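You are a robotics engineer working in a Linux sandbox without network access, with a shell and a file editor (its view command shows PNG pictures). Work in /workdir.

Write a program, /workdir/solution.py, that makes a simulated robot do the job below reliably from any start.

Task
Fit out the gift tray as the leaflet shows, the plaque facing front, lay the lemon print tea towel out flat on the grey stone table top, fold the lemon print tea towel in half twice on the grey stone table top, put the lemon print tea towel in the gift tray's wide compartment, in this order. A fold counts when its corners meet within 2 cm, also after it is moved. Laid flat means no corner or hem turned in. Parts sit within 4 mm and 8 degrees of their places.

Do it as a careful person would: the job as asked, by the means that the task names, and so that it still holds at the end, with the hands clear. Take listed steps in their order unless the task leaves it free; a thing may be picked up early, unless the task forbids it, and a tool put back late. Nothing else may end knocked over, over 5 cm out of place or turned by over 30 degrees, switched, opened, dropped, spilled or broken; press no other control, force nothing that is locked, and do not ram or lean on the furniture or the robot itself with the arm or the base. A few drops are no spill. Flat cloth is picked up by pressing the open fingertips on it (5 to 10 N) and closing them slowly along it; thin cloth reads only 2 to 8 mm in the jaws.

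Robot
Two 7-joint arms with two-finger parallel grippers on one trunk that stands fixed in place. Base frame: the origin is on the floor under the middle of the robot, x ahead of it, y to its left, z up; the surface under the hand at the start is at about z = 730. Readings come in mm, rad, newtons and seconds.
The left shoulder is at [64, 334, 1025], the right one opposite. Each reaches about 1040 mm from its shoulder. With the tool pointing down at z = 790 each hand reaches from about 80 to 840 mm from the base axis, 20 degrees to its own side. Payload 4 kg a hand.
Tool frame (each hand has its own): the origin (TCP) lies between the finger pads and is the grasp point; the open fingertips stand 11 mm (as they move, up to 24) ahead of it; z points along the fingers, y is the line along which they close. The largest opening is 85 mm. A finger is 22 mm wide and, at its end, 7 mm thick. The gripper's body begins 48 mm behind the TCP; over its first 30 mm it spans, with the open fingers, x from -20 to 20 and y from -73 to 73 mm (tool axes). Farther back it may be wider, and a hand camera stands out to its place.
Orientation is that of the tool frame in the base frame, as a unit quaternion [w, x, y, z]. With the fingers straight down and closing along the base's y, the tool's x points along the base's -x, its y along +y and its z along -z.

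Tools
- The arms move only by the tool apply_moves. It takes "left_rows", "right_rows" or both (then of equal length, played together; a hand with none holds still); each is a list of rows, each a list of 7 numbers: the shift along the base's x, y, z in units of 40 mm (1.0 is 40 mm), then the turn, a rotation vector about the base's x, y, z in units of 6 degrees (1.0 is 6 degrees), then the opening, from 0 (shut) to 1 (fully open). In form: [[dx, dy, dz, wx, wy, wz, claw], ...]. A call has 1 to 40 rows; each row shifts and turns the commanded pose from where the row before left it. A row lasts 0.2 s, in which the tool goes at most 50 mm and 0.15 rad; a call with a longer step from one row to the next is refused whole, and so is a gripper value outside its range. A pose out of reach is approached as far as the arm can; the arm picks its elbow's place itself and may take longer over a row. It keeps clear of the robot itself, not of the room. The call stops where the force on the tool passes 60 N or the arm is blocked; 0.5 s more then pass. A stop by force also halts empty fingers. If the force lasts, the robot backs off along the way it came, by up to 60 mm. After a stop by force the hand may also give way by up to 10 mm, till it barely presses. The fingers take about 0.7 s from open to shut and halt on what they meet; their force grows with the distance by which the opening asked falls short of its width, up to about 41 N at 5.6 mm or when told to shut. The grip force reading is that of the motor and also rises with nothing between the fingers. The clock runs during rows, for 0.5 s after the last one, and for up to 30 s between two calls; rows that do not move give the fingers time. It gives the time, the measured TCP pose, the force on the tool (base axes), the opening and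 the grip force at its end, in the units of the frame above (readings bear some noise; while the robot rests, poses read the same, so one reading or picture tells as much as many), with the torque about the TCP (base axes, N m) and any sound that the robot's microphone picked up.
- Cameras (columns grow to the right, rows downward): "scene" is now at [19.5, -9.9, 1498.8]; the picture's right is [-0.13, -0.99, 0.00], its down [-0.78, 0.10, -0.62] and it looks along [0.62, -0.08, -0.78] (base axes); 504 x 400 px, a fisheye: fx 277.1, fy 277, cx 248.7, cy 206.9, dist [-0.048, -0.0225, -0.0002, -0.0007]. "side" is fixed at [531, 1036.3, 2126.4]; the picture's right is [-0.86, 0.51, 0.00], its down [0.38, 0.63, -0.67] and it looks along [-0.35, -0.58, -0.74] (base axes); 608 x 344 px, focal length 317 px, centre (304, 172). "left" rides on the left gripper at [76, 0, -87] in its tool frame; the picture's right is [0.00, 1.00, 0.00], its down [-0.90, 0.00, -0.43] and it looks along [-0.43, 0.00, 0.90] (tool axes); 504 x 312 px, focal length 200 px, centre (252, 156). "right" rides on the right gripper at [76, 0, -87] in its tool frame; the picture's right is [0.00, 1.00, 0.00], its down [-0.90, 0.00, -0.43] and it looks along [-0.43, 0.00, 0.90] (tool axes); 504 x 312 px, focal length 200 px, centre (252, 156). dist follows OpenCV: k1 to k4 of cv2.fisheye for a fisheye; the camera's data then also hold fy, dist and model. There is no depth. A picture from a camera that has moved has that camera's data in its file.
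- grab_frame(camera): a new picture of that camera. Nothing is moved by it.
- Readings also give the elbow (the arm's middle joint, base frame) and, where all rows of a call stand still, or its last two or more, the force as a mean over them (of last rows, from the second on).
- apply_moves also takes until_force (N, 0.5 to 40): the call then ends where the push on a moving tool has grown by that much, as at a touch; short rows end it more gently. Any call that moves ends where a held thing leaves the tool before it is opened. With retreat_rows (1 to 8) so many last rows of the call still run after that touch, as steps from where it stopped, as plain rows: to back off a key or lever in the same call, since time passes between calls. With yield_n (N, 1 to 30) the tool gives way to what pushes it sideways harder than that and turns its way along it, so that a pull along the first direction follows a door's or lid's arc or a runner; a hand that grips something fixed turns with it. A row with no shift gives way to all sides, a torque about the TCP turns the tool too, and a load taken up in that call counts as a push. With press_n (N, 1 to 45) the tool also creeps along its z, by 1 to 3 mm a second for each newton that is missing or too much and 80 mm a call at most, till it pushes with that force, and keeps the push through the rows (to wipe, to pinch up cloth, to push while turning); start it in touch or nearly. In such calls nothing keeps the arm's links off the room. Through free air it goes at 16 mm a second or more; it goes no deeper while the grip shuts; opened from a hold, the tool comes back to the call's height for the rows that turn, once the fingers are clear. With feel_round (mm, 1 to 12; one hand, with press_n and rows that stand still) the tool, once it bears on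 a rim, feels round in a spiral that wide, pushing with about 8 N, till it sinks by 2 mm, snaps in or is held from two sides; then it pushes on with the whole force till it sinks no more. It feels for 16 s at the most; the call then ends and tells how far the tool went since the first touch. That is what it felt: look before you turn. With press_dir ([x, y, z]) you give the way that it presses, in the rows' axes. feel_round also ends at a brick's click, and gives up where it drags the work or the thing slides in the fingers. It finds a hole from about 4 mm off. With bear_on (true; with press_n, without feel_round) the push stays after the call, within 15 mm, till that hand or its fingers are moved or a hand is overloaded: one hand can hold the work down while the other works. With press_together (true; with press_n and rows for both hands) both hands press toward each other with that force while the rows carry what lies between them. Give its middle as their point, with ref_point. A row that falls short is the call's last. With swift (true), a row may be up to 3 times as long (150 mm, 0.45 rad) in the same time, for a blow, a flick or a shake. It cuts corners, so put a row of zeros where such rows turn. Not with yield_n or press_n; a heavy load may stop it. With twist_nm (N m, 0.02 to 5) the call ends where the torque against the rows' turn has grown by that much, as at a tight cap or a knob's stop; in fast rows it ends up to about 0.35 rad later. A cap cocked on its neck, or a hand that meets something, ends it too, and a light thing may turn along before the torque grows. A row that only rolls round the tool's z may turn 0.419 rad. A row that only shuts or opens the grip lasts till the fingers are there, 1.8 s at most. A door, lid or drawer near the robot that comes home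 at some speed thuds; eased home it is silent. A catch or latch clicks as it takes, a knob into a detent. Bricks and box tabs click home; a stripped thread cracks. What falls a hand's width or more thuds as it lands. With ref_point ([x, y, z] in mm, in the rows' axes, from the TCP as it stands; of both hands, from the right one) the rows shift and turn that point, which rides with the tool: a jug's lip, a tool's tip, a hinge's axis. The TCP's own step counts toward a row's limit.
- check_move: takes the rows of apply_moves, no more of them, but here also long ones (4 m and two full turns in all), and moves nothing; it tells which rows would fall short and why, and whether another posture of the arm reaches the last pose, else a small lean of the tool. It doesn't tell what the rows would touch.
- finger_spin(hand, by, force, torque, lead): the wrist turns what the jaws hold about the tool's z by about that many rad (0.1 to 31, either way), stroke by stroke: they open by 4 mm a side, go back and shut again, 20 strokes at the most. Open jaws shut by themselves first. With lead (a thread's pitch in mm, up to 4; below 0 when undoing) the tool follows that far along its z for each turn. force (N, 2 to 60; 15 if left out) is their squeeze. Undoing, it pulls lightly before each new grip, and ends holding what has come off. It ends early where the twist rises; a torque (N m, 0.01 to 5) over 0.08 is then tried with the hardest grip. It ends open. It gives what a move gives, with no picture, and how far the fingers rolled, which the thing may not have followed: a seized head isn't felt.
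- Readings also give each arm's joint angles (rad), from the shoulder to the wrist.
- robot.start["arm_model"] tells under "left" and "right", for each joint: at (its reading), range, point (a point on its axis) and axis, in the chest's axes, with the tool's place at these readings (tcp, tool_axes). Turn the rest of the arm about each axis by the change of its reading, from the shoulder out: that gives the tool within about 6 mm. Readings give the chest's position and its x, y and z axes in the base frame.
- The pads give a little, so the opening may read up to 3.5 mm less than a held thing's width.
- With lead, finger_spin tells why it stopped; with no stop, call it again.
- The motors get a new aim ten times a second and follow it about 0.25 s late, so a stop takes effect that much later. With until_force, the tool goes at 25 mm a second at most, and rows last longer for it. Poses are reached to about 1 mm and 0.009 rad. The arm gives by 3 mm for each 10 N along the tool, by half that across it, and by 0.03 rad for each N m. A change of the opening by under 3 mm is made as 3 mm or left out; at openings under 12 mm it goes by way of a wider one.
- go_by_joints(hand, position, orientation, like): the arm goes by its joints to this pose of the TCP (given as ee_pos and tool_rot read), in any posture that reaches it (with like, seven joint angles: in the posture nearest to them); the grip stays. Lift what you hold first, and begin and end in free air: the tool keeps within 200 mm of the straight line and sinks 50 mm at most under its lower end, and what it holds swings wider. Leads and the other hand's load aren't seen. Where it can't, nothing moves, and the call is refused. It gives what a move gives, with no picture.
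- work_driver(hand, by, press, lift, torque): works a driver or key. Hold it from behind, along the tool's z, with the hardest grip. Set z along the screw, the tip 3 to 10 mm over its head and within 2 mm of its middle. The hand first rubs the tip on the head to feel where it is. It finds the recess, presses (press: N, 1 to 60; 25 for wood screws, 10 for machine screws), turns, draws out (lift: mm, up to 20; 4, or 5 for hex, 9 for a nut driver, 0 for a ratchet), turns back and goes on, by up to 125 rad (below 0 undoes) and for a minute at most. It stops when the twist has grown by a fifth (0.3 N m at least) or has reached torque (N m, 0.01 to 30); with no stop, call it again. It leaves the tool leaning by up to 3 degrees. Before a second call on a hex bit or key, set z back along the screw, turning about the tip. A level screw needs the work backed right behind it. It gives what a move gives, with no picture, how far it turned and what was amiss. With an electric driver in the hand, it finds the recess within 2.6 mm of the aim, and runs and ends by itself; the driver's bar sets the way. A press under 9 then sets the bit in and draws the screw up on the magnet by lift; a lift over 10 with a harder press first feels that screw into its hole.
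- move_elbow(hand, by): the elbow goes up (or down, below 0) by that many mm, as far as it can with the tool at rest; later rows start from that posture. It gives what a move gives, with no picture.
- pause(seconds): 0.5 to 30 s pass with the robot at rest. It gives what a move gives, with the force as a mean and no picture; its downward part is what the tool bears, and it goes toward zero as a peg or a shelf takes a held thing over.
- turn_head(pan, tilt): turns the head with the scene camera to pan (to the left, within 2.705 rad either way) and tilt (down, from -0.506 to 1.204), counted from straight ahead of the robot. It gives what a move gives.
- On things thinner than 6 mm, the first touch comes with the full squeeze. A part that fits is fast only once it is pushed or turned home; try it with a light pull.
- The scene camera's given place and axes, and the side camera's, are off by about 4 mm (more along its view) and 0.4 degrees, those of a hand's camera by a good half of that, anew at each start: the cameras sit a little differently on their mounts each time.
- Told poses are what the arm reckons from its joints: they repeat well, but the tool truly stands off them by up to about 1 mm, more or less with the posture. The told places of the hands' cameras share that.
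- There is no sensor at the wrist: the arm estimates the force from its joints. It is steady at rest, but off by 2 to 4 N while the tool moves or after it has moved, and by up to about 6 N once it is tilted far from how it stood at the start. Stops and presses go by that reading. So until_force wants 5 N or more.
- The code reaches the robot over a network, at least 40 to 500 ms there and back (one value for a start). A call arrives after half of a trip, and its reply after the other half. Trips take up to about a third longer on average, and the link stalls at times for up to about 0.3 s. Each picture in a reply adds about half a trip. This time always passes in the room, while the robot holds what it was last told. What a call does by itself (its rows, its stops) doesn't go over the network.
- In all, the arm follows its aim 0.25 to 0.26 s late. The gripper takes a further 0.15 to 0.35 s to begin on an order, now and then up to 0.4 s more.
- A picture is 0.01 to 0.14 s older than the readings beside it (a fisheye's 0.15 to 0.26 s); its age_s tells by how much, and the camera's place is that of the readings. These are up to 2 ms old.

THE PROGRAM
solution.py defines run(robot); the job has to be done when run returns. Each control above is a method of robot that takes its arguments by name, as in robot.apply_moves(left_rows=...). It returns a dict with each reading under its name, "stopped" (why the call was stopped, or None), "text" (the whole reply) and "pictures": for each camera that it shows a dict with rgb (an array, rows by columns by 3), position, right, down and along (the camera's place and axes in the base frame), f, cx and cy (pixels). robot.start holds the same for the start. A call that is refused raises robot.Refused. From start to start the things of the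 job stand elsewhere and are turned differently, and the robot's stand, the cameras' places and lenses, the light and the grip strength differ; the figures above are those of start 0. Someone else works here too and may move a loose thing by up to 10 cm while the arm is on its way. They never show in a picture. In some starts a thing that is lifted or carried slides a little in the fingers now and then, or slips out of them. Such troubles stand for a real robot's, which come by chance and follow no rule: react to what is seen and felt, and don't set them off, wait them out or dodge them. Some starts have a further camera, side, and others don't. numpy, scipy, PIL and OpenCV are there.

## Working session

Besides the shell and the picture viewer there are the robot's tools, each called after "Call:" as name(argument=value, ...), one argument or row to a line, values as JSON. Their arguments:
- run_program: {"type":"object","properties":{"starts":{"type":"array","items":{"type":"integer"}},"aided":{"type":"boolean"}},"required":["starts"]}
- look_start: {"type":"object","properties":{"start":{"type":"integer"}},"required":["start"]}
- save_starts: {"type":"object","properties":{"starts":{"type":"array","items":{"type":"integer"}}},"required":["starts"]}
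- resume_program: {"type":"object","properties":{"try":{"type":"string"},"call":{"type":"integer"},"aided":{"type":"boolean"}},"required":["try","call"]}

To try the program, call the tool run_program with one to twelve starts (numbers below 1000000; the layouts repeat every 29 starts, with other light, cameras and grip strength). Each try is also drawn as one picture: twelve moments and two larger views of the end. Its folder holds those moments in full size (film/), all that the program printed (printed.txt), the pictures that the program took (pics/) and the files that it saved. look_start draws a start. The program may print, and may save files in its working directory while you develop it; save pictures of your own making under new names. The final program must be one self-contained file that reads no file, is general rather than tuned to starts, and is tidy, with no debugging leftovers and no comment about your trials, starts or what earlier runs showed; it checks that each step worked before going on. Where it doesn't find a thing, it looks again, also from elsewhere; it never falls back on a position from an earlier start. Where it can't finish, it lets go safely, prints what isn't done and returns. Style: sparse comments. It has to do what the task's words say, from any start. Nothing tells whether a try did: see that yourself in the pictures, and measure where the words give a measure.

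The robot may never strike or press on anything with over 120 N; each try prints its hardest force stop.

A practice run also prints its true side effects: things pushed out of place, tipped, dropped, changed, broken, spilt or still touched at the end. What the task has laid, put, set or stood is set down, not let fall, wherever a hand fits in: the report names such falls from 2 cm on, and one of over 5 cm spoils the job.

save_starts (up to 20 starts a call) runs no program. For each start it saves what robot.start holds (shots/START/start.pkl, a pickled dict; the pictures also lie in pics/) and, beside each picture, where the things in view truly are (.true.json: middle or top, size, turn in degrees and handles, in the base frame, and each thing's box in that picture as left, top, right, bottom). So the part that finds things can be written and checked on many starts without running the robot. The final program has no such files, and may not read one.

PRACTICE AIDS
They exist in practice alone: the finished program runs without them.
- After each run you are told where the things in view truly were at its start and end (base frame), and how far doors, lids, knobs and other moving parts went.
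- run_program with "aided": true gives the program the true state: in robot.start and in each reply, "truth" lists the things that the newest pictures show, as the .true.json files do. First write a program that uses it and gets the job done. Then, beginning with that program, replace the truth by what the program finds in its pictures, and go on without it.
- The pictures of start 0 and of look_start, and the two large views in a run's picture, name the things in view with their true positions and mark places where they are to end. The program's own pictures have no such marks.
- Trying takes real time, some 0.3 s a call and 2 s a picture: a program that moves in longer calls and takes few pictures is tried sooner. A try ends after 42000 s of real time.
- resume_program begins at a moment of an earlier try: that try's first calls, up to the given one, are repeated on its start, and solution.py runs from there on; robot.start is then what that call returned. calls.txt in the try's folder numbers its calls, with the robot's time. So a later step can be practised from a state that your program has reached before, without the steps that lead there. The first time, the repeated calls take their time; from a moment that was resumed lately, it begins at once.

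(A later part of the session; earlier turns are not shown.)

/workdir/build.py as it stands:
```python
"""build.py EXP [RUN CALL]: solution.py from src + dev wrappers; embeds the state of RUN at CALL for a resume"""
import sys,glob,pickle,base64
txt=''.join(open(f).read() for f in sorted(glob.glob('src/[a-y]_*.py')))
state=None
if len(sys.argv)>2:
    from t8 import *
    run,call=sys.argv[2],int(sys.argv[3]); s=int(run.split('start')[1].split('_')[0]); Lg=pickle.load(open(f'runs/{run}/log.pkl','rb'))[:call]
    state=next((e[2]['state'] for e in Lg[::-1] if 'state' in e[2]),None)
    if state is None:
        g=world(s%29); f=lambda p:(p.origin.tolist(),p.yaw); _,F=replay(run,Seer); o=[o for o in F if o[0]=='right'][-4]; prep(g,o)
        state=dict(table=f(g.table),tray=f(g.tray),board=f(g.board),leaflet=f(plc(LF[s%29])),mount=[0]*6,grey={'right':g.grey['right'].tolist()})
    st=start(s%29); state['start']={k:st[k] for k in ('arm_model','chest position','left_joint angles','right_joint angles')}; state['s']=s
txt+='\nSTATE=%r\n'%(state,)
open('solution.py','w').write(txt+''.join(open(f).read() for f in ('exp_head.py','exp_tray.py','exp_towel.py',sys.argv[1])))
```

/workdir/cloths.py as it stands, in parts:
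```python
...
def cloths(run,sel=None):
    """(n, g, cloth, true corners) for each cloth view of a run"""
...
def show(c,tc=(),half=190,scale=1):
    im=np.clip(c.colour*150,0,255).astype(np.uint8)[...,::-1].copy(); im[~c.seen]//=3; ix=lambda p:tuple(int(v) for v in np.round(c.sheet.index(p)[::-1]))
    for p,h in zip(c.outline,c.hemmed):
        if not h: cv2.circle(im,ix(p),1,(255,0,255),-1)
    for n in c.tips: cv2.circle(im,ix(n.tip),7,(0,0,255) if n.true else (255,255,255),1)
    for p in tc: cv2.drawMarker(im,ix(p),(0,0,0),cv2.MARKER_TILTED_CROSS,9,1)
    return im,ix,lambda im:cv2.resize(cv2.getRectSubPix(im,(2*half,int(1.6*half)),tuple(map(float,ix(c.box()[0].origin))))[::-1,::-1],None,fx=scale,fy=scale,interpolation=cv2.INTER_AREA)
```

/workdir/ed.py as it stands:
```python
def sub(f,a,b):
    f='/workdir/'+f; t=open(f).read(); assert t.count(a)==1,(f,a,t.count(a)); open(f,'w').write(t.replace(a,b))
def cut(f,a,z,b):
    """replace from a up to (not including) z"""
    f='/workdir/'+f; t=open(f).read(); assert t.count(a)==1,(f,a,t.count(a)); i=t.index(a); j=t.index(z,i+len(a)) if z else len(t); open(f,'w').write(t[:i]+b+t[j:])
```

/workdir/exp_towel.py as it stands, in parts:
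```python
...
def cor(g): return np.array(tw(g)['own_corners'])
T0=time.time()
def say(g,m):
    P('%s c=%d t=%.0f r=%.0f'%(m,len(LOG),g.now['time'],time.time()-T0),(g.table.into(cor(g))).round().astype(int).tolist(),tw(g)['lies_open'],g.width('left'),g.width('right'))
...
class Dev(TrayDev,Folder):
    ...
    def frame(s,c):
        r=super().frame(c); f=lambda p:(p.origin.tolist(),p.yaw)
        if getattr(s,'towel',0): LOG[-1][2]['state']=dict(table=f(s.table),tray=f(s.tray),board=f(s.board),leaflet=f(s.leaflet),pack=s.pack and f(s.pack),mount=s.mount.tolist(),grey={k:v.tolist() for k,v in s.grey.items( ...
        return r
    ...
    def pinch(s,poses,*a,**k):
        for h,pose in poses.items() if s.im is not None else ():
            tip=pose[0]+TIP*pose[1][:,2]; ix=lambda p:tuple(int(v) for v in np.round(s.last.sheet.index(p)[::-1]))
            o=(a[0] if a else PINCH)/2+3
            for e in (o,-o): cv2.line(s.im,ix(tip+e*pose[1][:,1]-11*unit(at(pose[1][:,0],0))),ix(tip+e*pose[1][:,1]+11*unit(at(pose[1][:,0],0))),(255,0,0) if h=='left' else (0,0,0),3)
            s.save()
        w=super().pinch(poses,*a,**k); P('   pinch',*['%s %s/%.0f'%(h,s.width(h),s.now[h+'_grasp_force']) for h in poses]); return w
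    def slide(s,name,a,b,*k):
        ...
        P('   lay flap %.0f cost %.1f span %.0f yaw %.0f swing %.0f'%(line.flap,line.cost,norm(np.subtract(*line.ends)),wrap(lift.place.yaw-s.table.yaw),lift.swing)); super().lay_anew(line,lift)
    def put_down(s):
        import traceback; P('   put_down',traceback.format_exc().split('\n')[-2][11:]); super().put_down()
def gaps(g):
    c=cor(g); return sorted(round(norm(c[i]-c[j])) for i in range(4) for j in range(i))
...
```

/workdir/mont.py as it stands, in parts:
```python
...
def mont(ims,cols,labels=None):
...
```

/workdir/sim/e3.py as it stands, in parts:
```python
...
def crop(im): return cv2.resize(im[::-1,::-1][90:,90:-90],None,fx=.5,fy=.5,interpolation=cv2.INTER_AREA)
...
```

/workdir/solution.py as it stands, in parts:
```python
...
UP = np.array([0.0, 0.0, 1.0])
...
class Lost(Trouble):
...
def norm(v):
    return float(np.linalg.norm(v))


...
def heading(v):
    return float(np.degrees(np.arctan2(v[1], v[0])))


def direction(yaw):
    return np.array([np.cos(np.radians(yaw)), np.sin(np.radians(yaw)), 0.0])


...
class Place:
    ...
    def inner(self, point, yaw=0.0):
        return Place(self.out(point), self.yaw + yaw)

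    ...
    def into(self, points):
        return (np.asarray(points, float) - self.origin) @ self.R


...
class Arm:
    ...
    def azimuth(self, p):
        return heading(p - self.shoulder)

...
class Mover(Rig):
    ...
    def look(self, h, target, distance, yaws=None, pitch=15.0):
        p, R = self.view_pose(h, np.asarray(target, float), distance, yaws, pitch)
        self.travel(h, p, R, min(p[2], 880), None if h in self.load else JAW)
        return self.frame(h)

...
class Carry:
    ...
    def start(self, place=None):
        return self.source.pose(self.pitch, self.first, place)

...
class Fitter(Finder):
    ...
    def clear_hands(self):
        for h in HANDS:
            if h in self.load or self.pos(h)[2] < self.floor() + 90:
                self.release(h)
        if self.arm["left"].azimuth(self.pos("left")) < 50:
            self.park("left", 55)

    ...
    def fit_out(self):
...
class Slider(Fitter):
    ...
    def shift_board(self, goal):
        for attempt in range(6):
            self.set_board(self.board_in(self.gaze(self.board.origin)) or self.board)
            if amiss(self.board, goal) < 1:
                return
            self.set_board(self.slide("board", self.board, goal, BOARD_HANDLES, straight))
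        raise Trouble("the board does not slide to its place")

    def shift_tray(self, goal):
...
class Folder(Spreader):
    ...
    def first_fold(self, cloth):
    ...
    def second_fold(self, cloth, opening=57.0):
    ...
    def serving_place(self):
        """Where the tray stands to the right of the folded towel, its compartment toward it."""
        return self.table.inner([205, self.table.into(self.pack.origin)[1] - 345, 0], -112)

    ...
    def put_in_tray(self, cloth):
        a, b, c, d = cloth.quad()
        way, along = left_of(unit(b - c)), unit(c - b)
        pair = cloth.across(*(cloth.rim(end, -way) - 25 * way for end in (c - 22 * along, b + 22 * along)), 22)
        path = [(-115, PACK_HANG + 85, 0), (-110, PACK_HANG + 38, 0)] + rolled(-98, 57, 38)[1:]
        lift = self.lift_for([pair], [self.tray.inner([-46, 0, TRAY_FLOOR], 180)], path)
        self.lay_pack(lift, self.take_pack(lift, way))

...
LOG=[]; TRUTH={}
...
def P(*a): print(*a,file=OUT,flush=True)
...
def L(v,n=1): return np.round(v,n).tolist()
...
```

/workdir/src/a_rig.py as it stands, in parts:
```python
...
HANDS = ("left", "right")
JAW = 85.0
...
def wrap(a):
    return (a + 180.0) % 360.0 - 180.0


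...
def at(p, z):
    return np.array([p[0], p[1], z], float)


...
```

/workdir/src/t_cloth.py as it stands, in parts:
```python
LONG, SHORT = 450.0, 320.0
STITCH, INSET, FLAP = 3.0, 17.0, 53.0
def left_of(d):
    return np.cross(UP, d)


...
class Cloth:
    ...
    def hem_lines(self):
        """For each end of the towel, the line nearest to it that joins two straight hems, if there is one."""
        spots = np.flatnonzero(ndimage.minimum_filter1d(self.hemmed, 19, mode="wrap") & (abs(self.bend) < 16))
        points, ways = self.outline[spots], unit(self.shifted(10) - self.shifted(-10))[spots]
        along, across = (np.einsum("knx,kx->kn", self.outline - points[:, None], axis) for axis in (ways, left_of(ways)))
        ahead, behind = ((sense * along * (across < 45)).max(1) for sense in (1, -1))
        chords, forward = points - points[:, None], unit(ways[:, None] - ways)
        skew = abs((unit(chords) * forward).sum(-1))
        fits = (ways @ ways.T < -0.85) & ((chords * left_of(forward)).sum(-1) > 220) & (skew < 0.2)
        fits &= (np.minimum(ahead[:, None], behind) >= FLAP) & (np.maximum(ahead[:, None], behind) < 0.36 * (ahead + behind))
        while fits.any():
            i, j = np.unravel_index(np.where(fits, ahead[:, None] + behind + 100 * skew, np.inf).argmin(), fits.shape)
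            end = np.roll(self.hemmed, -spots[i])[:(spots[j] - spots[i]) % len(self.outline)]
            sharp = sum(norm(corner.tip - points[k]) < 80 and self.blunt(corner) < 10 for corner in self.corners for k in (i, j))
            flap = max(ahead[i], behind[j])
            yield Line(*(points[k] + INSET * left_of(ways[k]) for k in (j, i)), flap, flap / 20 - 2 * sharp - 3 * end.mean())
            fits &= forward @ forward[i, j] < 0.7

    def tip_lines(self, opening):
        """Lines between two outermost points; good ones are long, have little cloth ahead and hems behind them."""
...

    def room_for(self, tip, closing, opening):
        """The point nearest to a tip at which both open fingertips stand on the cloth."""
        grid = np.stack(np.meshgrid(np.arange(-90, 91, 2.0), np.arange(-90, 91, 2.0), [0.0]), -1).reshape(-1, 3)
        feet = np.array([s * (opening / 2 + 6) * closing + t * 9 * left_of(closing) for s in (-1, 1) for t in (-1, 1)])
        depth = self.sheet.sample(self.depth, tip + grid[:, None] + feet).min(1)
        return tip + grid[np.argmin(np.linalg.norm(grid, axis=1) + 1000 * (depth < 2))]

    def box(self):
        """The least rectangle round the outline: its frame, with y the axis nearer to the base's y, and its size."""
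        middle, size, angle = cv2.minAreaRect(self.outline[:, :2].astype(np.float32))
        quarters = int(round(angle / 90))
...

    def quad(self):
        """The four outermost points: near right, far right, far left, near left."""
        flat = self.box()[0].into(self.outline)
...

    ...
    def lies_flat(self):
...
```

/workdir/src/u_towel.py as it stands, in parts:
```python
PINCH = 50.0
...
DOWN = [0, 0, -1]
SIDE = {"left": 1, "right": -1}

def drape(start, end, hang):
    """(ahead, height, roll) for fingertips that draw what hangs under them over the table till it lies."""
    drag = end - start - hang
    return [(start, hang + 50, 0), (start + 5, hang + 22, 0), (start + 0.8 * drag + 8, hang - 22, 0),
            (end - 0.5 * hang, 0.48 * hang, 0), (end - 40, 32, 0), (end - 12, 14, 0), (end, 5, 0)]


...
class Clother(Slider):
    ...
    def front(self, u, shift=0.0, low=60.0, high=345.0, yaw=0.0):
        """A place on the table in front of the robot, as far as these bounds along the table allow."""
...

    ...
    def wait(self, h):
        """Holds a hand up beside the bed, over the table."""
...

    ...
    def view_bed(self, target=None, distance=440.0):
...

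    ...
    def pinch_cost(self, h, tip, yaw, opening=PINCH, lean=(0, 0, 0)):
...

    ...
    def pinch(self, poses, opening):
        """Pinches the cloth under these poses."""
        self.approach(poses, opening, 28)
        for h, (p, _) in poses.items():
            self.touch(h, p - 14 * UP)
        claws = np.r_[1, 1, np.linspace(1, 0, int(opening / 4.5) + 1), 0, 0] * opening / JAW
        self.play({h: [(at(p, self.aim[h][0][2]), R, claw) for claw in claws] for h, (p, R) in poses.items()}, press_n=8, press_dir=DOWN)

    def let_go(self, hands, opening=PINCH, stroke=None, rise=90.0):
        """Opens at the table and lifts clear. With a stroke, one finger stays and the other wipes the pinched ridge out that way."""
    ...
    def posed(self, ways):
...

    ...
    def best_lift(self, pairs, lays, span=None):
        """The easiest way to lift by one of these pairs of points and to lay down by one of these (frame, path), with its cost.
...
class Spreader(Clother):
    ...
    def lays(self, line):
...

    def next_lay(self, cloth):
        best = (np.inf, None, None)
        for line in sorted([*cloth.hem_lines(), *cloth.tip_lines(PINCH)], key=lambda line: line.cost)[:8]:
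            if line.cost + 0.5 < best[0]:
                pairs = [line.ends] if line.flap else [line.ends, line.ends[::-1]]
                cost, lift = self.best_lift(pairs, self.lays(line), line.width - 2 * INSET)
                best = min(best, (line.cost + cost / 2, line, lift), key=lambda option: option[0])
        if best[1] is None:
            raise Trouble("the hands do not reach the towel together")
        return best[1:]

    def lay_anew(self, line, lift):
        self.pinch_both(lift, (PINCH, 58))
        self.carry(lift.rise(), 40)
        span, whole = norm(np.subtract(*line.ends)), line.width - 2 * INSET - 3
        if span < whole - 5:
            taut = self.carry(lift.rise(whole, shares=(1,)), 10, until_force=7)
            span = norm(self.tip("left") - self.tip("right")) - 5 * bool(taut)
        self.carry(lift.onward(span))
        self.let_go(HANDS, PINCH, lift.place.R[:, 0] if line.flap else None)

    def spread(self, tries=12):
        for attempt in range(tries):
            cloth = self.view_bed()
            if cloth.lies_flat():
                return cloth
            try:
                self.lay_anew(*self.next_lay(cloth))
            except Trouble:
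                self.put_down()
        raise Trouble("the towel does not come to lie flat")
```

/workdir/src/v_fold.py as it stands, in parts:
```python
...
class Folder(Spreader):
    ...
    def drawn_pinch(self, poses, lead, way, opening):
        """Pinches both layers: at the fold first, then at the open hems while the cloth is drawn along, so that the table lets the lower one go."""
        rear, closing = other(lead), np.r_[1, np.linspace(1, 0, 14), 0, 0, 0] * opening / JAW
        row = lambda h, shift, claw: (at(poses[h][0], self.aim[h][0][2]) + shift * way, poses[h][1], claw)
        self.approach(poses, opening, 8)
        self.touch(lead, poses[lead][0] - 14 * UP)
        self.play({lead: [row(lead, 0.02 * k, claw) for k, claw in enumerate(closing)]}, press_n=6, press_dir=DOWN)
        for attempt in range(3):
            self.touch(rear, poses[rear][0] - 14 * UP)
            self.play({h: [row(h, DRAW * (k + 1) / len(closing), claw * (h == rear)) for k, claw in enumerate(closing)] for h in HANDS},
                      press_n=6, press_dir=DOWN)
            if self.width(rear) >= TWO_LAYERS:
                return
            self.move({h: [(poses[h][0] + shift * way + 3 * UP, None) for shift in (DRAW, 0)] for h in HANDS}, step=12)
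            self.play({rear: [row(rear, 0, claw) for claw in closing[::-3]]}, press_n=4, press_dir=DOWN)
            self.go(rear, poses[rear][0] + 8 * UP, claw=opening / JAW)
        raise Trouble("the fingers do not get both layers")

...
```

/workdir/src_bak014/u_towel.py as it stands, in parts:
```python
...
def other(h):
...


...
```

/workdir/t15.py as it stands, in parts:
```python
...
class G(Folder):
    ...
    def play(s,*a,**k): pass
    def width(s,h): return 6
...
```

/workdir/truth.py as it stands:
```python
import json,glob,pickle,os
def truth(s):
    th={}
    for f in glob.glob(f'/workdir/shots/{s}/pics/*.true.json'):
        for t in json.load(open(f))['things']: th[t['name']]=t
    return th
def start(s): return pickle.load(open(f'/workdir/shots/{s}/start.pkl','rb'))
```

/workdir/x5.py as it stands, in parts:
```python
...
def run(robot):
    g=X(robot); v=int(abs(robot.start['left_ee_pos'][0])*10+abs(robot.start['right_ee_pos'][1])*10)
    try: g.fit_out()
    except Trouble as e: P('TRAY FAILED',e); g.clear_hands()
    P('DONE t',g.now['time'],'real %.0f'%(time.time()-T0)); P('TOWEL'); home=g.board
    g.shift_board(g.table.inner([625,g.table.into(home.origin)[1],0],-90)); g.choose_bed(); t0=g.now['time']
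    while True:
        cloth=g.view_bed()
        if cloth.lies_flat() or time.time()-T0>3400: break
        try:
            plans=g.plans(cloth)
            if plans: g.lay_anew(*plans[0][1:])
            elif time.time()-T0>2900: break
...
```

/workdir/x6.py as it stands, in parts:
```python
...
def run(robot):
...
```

```bash
cd /workdir && python - <<'E'
from ed import *
sub('src/u_towel.py','''def drape(start''','''def closing(opening):
    """Claw values that shut slowly; the last step is a long one, since the jaws leave out short ones."""
    return np.r_[opening, np.linspace(opening, 11, int(opening / 4.5)), 0, 0, 0] / JAW


def drape(start''')
sub('src/u_towel.py','''        claws = np.r_[1, 1, np.linspace(1, 0, int(opening / 4.5) + 1), 0, 0] * opening / JAW
        self.play({h: [(at(p, self.aim[h][0][2]), R, claw) for claw in claws] for h, (p, R) in poses.items()}, press_n=8, press_dir=DOWN)''',
'''        self.play({h: [(at(p, self.aim[h][0][2]), R, claw) for claw in closing(opening)] for h, (p, R) in poses.items()},
                  press_n=8, press_dir=DOWN)''')
sub('src/v_fold.py','''rear, closing = other(lead), np.r_[1, np.linspace(1, 0, 14), 0, 0, 0] * opening / JAW''','rear, claws = other(lead), closing(opening)')
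t=open('src/v_fold.py').read().replace('enumerate(closing)','enumerate(claws)').replace('len(closing)','len(claws)').replace('closing[::-3]','claws[::-3]'); open('src/v_fold.py','w').write(t)
sub('src/t_cloth.py','def room_for(self, tip, closing, opening)','def room_for(self, tip, way, opening)')
sub('src/t_cloth.py','* closing + t * 9 * left_of(closing)','* way + t * 9 * left_of(way)')
E
ls runs | grep -E '^02[23]' | tr '\n' ' '; for s in 101 102 103; do grep -E '^S[0-9]|SPREAD|FOLD' runs/023_start$s/out.txt | cut -c1-60; done
cat > t19.py <<'E'
from cloths import *
import sys,time
from multiprocessing import Pool
def job(run):
    out=[]
    for n,g,c,tc in cloths(run):
        if max(g.width(h) for h in HANDS)<80 or min(g.width(h) for h in HANDS)<20: continue
        t0=time.time(); im,ix,crop=show(c,tc,210,0.62)
        try:
            if c.lies_flat(): lab='flat'
            else:
                for l in c.hem_lines(): cv2.line(im,ix(l.ends[0]),ix(l.ends[1]),(0,160,0),1)
                line,lift=g.next_lay(c); cv2.line(im,ix(line.ends[0]),ix(line.ends[1]),(0,0,255),2); cv2.circle(im,ix(lift.tips['left']),5,(255,0,0),-1)
                lab='f%.0f c%.1f y%.0f s%.0f'%(line.flap,line.cost,wrap(lift.place.yaw-g.table.yaw),lift.swing)
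        except Trouble as e: lab='NONE'
        out.append((crop(im),run[9:]+'/%d %s %.0fs'%(n,lab,time.time()-t0)))
    return out
if __name__=='__main__':
    runs=[os.path.basename(d) for a in sys.argv[1:] for d in sorted(glob.glob('runs/'+a))]
    R=sum(Pool(6).map(job,runs),[]); print(len(R))
    for k in range(0,len(R),30): cv2.imwrite('v/l%d.png'%(k//30),mont([r[0] for r in R[k:k+30]],6,[r[1] for r in R[k:k+30]]))
E
nproc; time python t19.py '023*'
```

```text
022_start58 022_start59 022_start61 022_start62 022_start64 022_start65 022_start66 022_start69 022_start71 022_start76 022_start80 022_start86 023_start101 023_start102 023_start103 023_start106 023_start108 023_start111 023_start114 023_start89 023_start92 023_start96 023_start97 023_start99 S1r a=0.30 n=1 c=178 t=378 r=818 [[253, 37, 1], [133, 145, 1
S2l a=0.35 n=0 c=185 t=406 r=1032 [[285, 116, 1], [114, 275,
S3r a=0.58 n=1 c=196 t=445 r=1405 [[308, 176, 1], [47, 460, 
S4r a=0.82 n=1 c=212 t=482 r=1691 [[441, 27, 1], [427, 451, 
S5r a=0.90 n=2 c=230 t=534 r=2024 [[441, 25, 1], [431, 463, 
S6r a=0.89 n=3 c=247 t=584 r=2368 [[426, 20, 1], [433, 447, 
S7r a=0.88 n=2 c=263 t=631 r=2671 [[439, 15, 1], [428, 437, 
S8r a=0.93 n=3 c=279 t=676 r=2972 [[440, 16, 1], [435, 457, 
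S9r a=0.91 n=3 c=296 t=721 r=3265 [[438, 6, 1], [434, 446, 5
S10r a=0.90 n=1 c=312 t=766 r=3543 [[408, 65, 1], [437, 450,
SPREAD False 400
S11r a=0.50 n=2 c=331 t=815 r=3825 [[368, 92, 1], [397, 131,
FOLD1 [336. 241.] [49, 61, 248, 277, 309, 337]
S12r a=0.30 n=1 c=368 t=912 r=4491 [[234, 176, 1], [166, 228
FOLD2 [180. 263.] [23, 44, 65, 70, 83, 86]
S13r a=0.29 n=1 c=386 t=959 r=4608 [[234, 176, 1], [166, 228
S1r a=0.30 n=0 c=215 t=428 r=901 [[206, -10, 1], [106, 109, 
S2r a=0.26 n=0 c=226 t=462 r=1131 [[296, 76, 3], [128, 255, 
S3l a=0.29 n=1 c=234 t=487 r=1316 [[162, 293, 3], [283, 100,
S4r a=0.64 n=1 c=244 t=518 r=1648 [[130, 436, 3], [31, 122, 
S5r a=0.70 n=1 c=251 t=529 r=1696 [[135, 443, 1], [30, 123, 
S6r a=0.85 n=1 c=270 t=578 r=2012 [[204, 539, 3], [133, 120,
S7r a=0.87 n=0 c=283 t=609 r=2144 [[206, 540, 2], [137, 123,
S8r a=0.35 n=1 c=294 t=639 r=2335 [[188, 348, 1], [242, 137,
S9l a=0.16 n=1 c=301 t=662 r=2512 [[300, 99, 135], [275, 217
S10r a=0.50 n=1 c=311 t=699 r=2935 [[238, 83, 1], [199, 502,
S11r a=0.56 n=1 c=318 t=710 r=2978 [[239, 83, 1], [198, 503,
S12r a=0.87 n=2 c=336 t=765 r=3365 [[428, 121, 1], [361, 448
S13r a=0.96 n=2 c=352 t=808 r=3638 [[329, 99, 1], [303, 503,
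SPREAD False 392
S14r a=0.52 n=1 c=373 t=858 r=3879 [[403, 436, 1], [343, 448
FOLD1 [330. 246.] [27, 61, 245, 272, 306, 333]
S15r a=0.28 n=1 c=400 t=926 r=4324 [[158, 478, 1], [286, 457
FOLD2 [174. 249.] [12, 27, 36, 130, 140, 145]
S16r a=0.28 n=1 c=424 t=980 r=4445 [[158, 478, 1], [286, 457
S1r a=0.28 n=0 c=187 t=347 r=738 [[244, 54, 1], [108, 136, 1
S2r a=0.30 n=1 c=197 t=379 r=947 [[252, 320, 1], [166, 102, 
S3l a=0.20 n=2 c=203 t=402 r=1106 [[236, 21, 155], [235, 262
S4r a=0.37 n=2 c=214 t=438 r=1446 [[39, 44, 1], [271, 348, 3
S5r a=0.43 n=2 c=222 t=450 r=1491 [[37, 42, 1], [272, 355, 3
S6r a=0.79 n=3 c=239 t=502 r=1957 [[401, 25, 1], [408, 444, 
S7l a=0.29 n=0 c=246 t=530 r=2139 [[279, 21, 1], [252, 392, 
S8r a=0.46 n=1 c=256 t=563 r=2452 [[299, 157, 1], [48, 459, 
S9r a=0.96 n=3 c=270 t=595 r=2687 [[420, 24, 1], [392, 437, 
S10r a=0.96 n=3 c=286 t=637 r=2954 [[338, 24, 1], [338, 461,
S11r a=0.96 n=3 c=303 t=684 r=3245 [[422, 30, 1], [404, 450,
S12r a=0.97 n=3 c=319 t=731 r=3528 [[336, 19, 1], [346, 454,
SPREAD False 394
S13r a=0.50 n=2 c=340 t=782 r=3800 [[397, 351, 1], [393, 357
FOLD1 [318. 231.] [10, 24, 290, 293, 305, 309]
S14r a=0.26 n=1 c=360 t=826 r=4031 [[168, 405, 1], [192, 411
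FOLD2 [168. 240.] [8, 12, 14, 25, 36, 38]
2
96
real	1m19.024s
user	2m29.000s
sys	0m2.346s
```

View /workdir/v/l0.png

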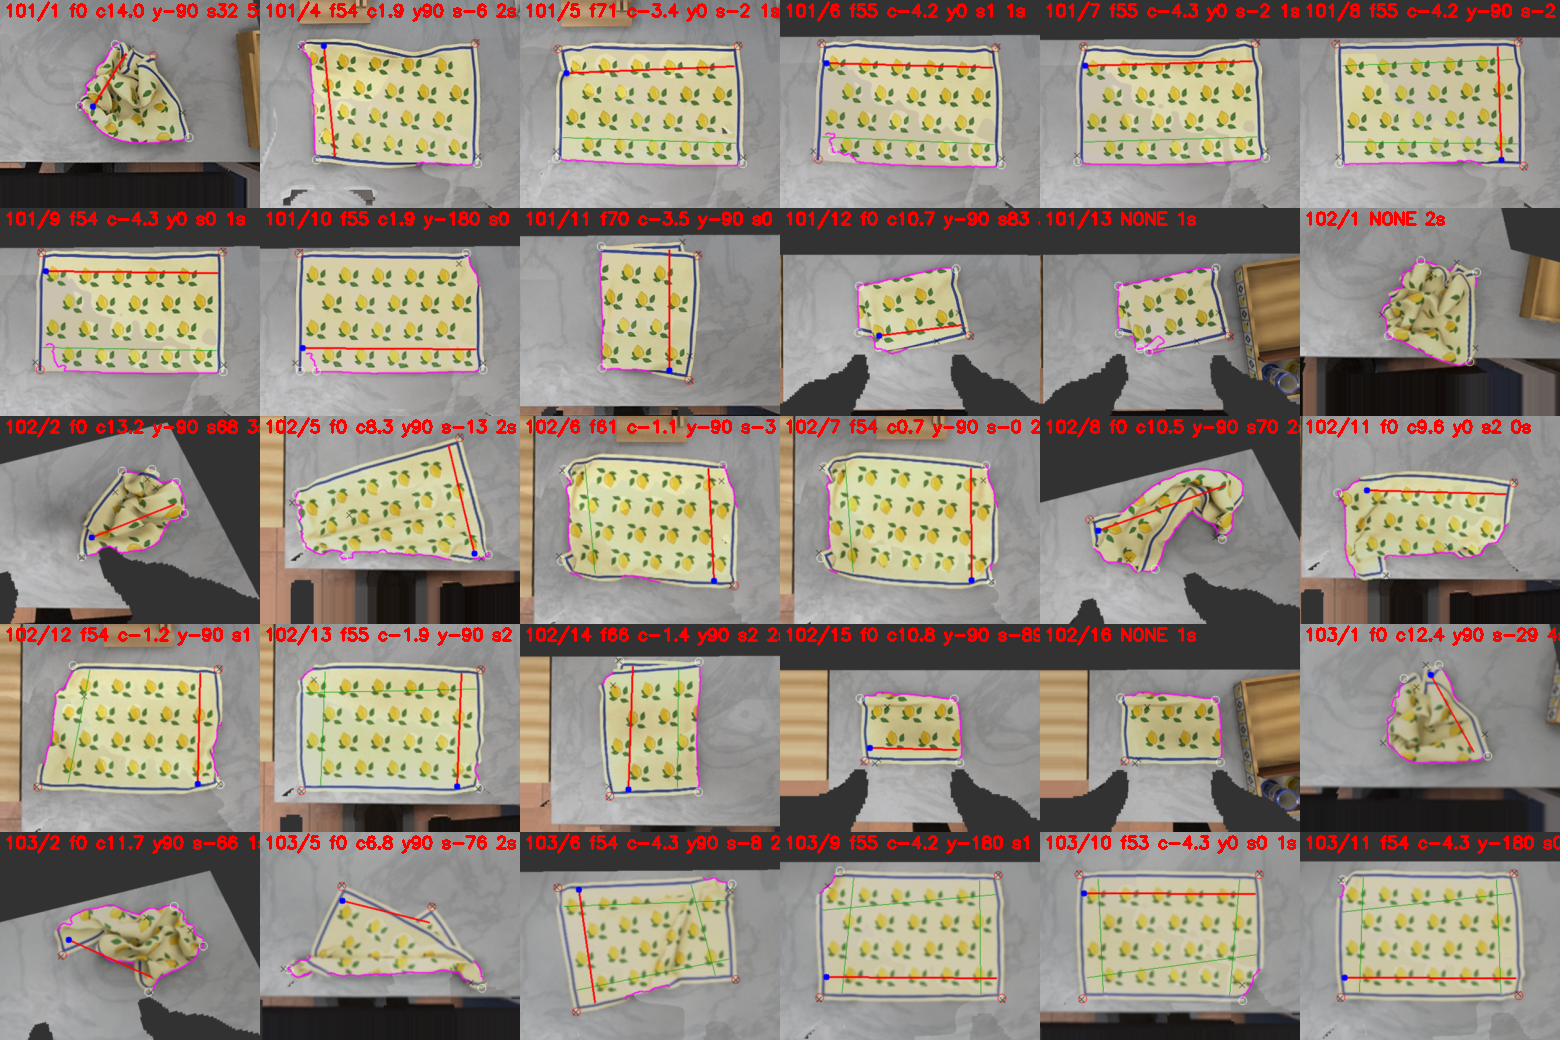

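View /workdir/v/l1.png

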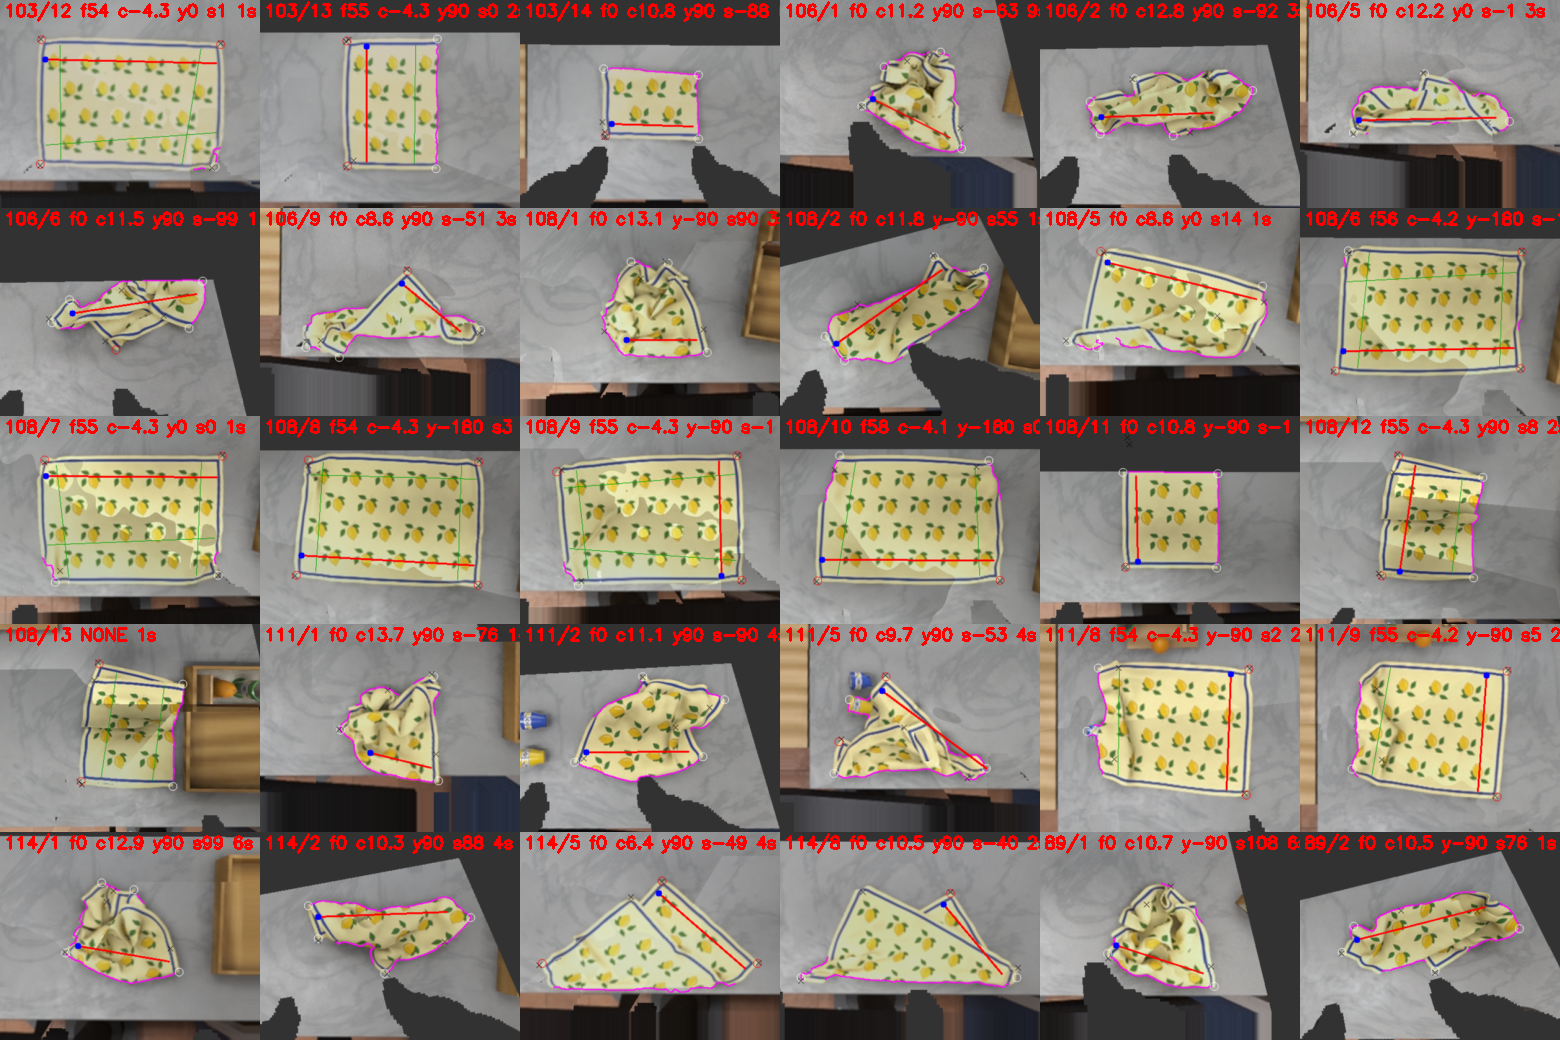

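View /workdir/v/l2.png

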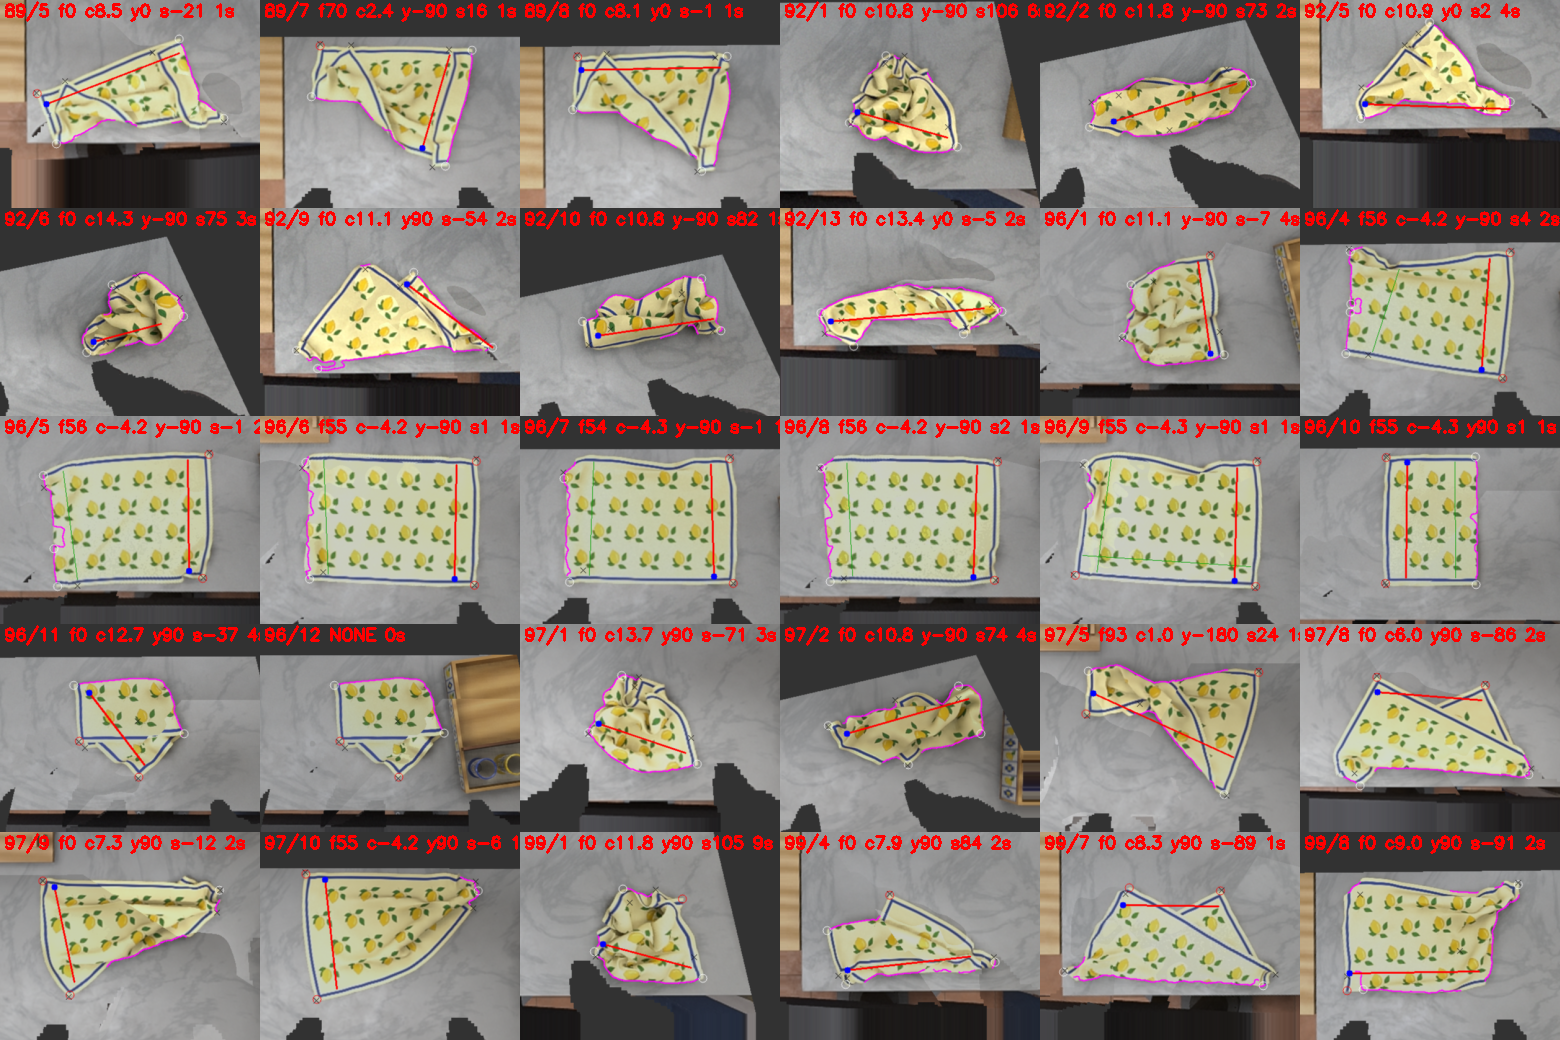

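```bash
cd /workdir && python - <<'E'
from ed import *
cut('src/u_towel.py','    def next_lay(self, cloth):','    def lay_anew','''    def next_lay(self, cloth):
        """The best line that both hands reach and the lift by it, if there is one."""
        best = (np.inf, None)
        for line in sorted([*cloth.hem_lines(), *cloth.tip_lines(PINCH)], key=lambda line: line.cost)[:8]:
            if line.cost + 0.5 < best[0]:
                pairs = [line.ends] if line.flap else [line.ends, line.ends[::-1]]
                cost, lift = self.best_lift(pairs, self.lays(line), line.width - 2 * INSET)
                best = min(best, (line.cost + cost / 2, (line, lift)), key=lambda option: option[0])
        return best[1]

''')
cut('src/u_towel.py','    def spread(self',None,'''    def loosen(self, cloth):
        """Hangs the towel from one hand and draws it out along the table."""
        options = []
        for nook, h, side in product(cloth.tips, HANDS, range(0, 360, 45)):
            yaw = heading(nook.inward) + side
            tip = cloth.room_for(nook.tip, direction(yaw + 90), PINCH)
            cost, pose = self.pinch_cost(h, tip, yaw)
            twist = wrap(yaw - self.arm[h].azimuth(tip))
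            options.append((cost + norm(tip - nook.tip) / 30 + (twist / 90) ** 2 - 2 * nook.true, h, pose, tip, twist))
        cost, h, pose, tip, twist = min(options, key=lambda option: option[0])
        if cost == np.inf:
            raise Lost("the towel lies out of reach")
        self.wait(other(h))
        self.pinch({h: pose}, PINCH)
        place = self.front(190, yaw=90 * SIDE[h])
        stops = [tip + z * UP for z in (20, 200, 400)] + [place.out([ahead, 0, z]) for ahead, z, _ in drape(-230, 230, 400)]
        self.carry({h: [(p, self.arm[h].azimuth(p) + twist, np.zeros(3)) for p in stops]}, 40)
        self.let_go([h])

    def spread(self, tries=16):
        best, idle = 0, 0
        for attempt in range(tries):
            cloth = self.view_bed()
            if cloth.lies_flat():
                return cloth
            share = cloth.area / (LONG * SHORT)
            best, idle = (share, 0) if share > min(best + 0.05, 0.8) else (best, idle + 1)
            try:
                lay = idle < 2 and self.next_lay(cloth)
                if lay:
                    self.lay_anew(*lay)
                else:
                    best = 0
                    self.loosen(cloth)
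            except Lost:
                raise
            except Trouble:
                self.put_down()
        raise Lost("the towel does not come to lie flat")
''')
sub('src/t_cloth.py','''        points, ways = self.outline[spots]''','''        if not len(spots):
            return
        points, ways = self.outline[spots]''')
sub('exp_towel.py','''    def put_down(s):''','''    def loosen(s,c): P('   loosen'); super().loosen(c)
    def put_down(s):''')
E
cat > x7.py <<'E'
def sides(c): q=c.quad(); return [round(norm(q[i]-q[(i+1)%4])) for i in range(4)]
def snaps(g,m=''):
    for h in HANDS: g.frame(h)
    P('  ',m,'c=%d'%len(LOG),gaps(g),g.width('left'),g.width('right'))
class Late(Exception): pass
class X(Dev):
    limit=3300
    def next_lay(s,c):
        if time.time()-T0>s.limit: raise Late
        return super().next_lay(c)
    def lay_pack(s,*a): snaps(s,'held'); super().lay_pack(*a)
    def play(s,tr,**k):
        r=super().play(tr,**k)
        if k.get('press_n')==6: P('   drawn',*['%s %s/%.0f'%(h,s.width(h),s.now[h+'_grasp_force']) for h in tr])
        return r
    def carry(s,ways,*a,**k):
        r=super().carry(ways,*a,**k)
        if s.pack and len(ways['left'])>3: snaps(s,'laid')
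        return r
@guarded
def run(robot):
    g=X(robot); v=int(abs(robot.start['left_ee_pos'][0])*10+abs(robot.start['right_ee_pos'][1])*10)
    try: g.fit_out()
    except Trouble as e: P('TRAY FAILED',e); g.clear_hands()
    P('DONE t',g.now['time'],'real %.0f'%(time.time()-T0)); P('TOWEL'); home=g.board; tray=g.tray
    g.shift_board(g.table.inner([625,g.table.into(home.origin)[1],0],-90)); t0=g.now['time']; g.towel=1
    try: g.spread()
    except (Late,Trouble): pass
    cloth=g.last; P('SPREAD',cloth.lies_flat(),round(g.now['time']-t0),sides(cloth))
    if cloth.area<0.85*LONG*SHORT: return
    g.first_fold(cloth); cloth=g.view_bed(g.pack.origin,380); P('FOLD1',cloth.box()[1].round(),sides(cloth),gaps(g))
    g.second_fold(cloth); cloth=g.view_bed(g.pack.origin,300); P('FOLD2',cloth.box()[1].round(),sides(cloth),gaps(g))
    g.shift_tray(g.serving_place()); cloth=g.view_bed(g.pack.origin,300)
    g.put_in_tray(cloth); g.wait('left'); g.look('right',g.tray.out([-46,0,0]),300); P('TRAY',gaps(g),L(g.tray.into(cor(g)),0))
    g.shift_tray(tray); g.shift_board(home); say(g,'HOME')
E
cat > t20.py <<'E'
from cloths import *
for run in ('023_start102','023_start92','023_start106'):
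  for n,g,c,tc in cloths(run,(1,2)):
    class Y(Exception): pass
    g.wait=lambda h:0; g.pinch=lambda *a:0; g.let_go=lambda *a:0
    def carry(ways,*a):
        for h,w in g.posed(ways).items(): print(run,n,h,[round(g.cost(h,*p,10),1) for p in w],[round(np.degrees(np.arccos(-p[1][2,2]))) for p in w])
    g.carry=carry; g.loosen(c)
E
python t20.py; python build.py x7.py && python -c "import ast;ast.parse(open('solution.py').read())"; grep -n "def \|^class" fake.py | head -30; cat tc.py
```

```text
6:class Refused(Exception): pass
7:class Bot:
9:    def __init__(b,s,shape):
13:    def pose(b,h):
15:    def reply(b,**k): b.now['time']=b.t; return dict(b.now,**{'text':'','stopped':None,'pictures':{},**k})
16:    def apply_moves(b,**a):
32:    def move_elbow(b,**a): return b.reply()
33:    def turn_head(b,**a): return b.reply()
34:    def pause(b,**a): return b.reply()
35:    def grab_frame(b,camera):
45:    def shape(b):
import pickle,sys,glob
from lib import *
d=glob.glob('runs/'+sys.argv[1]+'*')[0]; L=pickle.load(open(d+'/log.pkl','rb'))
st=[e[2]['state'] for e in L if 'state' in e[2]][0]; T=Place(*st['table']); print('run_out',st['run_out'],T.into(st['bed'][0]).round())
def tip(r,h):
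    w,x,y,z=r[h+'_tool_rot']; return T.into(np.array(r[h+'_ee_pos'])+23*Rotation.from_quat([x,y,z,w]).as_matrix()[:,2])
f=lambda p:'%d,%d,%d'%tuple(np.round(p))
for sel in sys.argv[2:]:
  a,b=map(int,sel.split('-'))
  for i,(n,A,r,t) in enumerate(L[a-1:b],a):
    o=[o for o in r.get('truth') or [] if 'towel' in o['name']]
    if n=='apply_moves' and o: print(i,r['time'],'L',f(tip(r,'left')),'R',f(tip(r,'right')),'|',*[f(p) for p in T.into(o[0]['own_corners'])],[k[:5] for k in A if 'rows' not in k])/workdir/t20.py:7: RuntimeWarning: invalid value encountered in arccos
  for h,w in g.posed(ways).items(): print(run,n,h,[round(g.cost(h,*p,10),1) for p in w],[round(np.degrees(np.arccos(-p[1][2,2]))) for p in w])
Traceback (most recent call last):
  File "/workdir/t20.py", line 8, in <module>
    g.carry=carry; g.loosen(c)
                   ~~~~~~~~^^^
  File "<string>", line 1932, in loosen
  File "/workdir/t20.py", line 7, in carry
    for h,w in g.posed(ways).items(): print(run,n,h,[round(g.cost(h,*p,10),1) for p in w],[round(np.degrees(np.arccos(-p[1][2,2]))) for p in w])
                                                                                           ~~~~~^^^^^^^^^^^^^^^^^^^^^^^^^^^^^^^^^^^
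ValueError: cannot convert float NaN to integer
```

```bash
cd /workdir && sed -i 's/np.arccos(-p\[1\]\[2,2\])/np.arccos(-.9999*p[1][2,2])/; s/round(g.cost(h,\*p,10),1)/round(float(g.cost(h,*p,10)),1)/' t20.py && python t20.py; cat fake.py
```

```text
023_start102 1 right [0.0, 0.0, 0.0, 0.2, 0.2, 0.1, 0.0, 0.0, 0.0, 0.0] [1, 1, 1, 26, 22, 12, 1, 1, 1, 1]
023_start102 2 right [0.0, 0.0, 0.1, 0.2, 0.2, 0.1, 0.0, 0.0, 0.0, 0.0] [1, 1, 1, 26, 22, 12, 1, 1, 1, 1]
023_start92 1 right [0.0, 0.0, 0.1, 0.1, 0.1, 0.2, 0.0, 0.0, 0.0, 0.0] [1, 1, 1, 22, 18, 6, 1, 1, 1, 1]
023_start92 2 right [0.0, 0.0, 0.0, 0.1, 0.1, 0.2, 0.0, 0.0, 0.0, 0.0] [1, 1, 1, 22, 18, 6, 1, 1, 1, 1]
023_start106 1 right [0.0, 0.0, 0.0, 0.2, 0.2, 0.1, 0.0, 0.0, 0.0, 0.0] [1, 1, 1, 14, 10, 2, 1, 1, 1, 1]
023_start106 2 right [0.0, 0.0, 0.1, 0.2, 0.2, 0.1, 0.0, 0.0, 0.0, 0.0] [1, 1, 2, 14, 10, 2, 1, 1, 1, 1]
"""kinematic stand-in for the robot, to catch errors before a real try"""
import sys,os,runpy,numpy as np,cv2,time
from scipy.spatial.transform import Rotation
import lib
from truth import truth,start
class Refused(Exception): pass
class Bot:
    Refused=Refused
    def __init__(b,s,shape):
        b.start=dict(start(s)); t=truth(s); b.start['truth']=list(t.values()); b.now={k:v for k,v in b.start.items() if k!='pictures'}; b.t=0; b.shape=shape
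        T=t['grey stone table top']; y=T['yaw']-90; b.table=lib.Place(lib.at(T['top'],730)-390*lib.direction(y),y)
        b.arm={h:lib.Arm(h,b.start) for h in lib.HANDS}; b.worst=0
    def pose(b,h):
        w,x,y,z=b.now[h+'_tool_rot']; return np.array(b.now[h+'_ee_pos'],float),Rotation.from_quat([x,y,z,w]).as_matrix()
    def reply(b,**k): b.now['time']=b.t; return dict(b.now,**{'text':'','stopped':None,'pictures':{},**k})
    def apply_moves(b,**a):
        stop=None
        for h in lib.HANDS:
            rows=a.get(h+'_rows')
            if not rows: continue
            p,R=b.pose(h); assert len(rows)<=40
            for r in rows:
                r=np.array(r); assert np.linalg.norm(r[:3])*40<=50.01 and np.linalg.norm(r[3:6])*6<=8.6,r
                p=p+r[:3]*40; R=Rotation.from_rotvec(np.radians(r[3:6]*6)).as_matrix()@R
                s=b.arm[h].strain(p,R)
                if s>1.25 and b.t>6: print('   strain',h,round(float(s),1),b.table.into(p).round(),round(lib.split(R)[0]),round(np.degrees(lib.norm(lib.split(R)[1]))))
            if 'until_force' in a: p=p+[0,0,14]; stop='touch'
            x,y,z,w=Rotation.from_matrix(R).as_quat(); b.now[h+'_ee_pos']=p.tolist(); b.now[h+'_tool_rot']=[w,x,y,z]
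            b.now[h+'_gripper_width']=max(rows[-1][6]*85,2.7); b.now[h+'_elbow']=b.arm[h].elbow(p-310*R[:,2]).tolist(); n=len(rows)
        b.t+=n*.2+.5
        return b.reply(stopped=stop)
    def move_elbow(b,**a): return b.reply()
    def turn_head(b,**a): return b.reply()
    def pause(b,**a): return b.reply()
    def grab_frame(b,camera):
        pic=dict(b.start['pictures'][camera])
        if camera in lib.HANDS:
            p,R=b.pose(camera); pic.update(position=p+R@lib.CAMERA_AT,right=R[:,1],down=R@lib.unit([-.9,0,-.43]),along=R@lib.unit([-.43,0,.9]))
            q=b.table.into(lib.on_level(pic,lib.pixels(pic),733)); im=np.full(pic['rgb'].shape,160,np.uint8)
            c,half=b.shape(b); d=np.minimum(half[0]-abs(q[...,0]-c[0]),half[1]-abs(q[...,1]-c[1]))
            im[d>0]=(240,235,185); im[abs(d-13)<3]=(60,70,150); im[(d>30)&(np.hypot(q[...,0]%70-35,q[...,1]%70-35)<13)]=(230,210,40); pic['rgb']=cv2.GaussianBlur(im,(0,0),.6)
        return b.reply(pictures={camera:pic})
if __name__=='__main__':
    os.makedirs('/tmp/fk',exist_ok=True); os.chdir('/tmp/fk')
    def shape(b):
        if b.t<40: return (200,0),(90,150)
        if b.t<85: return (240,0),(155,205)
        return (240,0),((160,225) if b.t<135 else (80,225))
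    for s in map(int,sys.argv[1:]):
        t=time.time(); b=Bot(s,shape); runpy.run_path('/workdir/solution.py')['run'](b); print('start',s,'sim',round(b.t),'cpu',round(time.time()-t,1))
        o=open('out.txt').read()
        if 'Error' in o or 'Trouble' in o or os.environ.get('V'): print(o[-int(os.environ.get('V',600)):])
```

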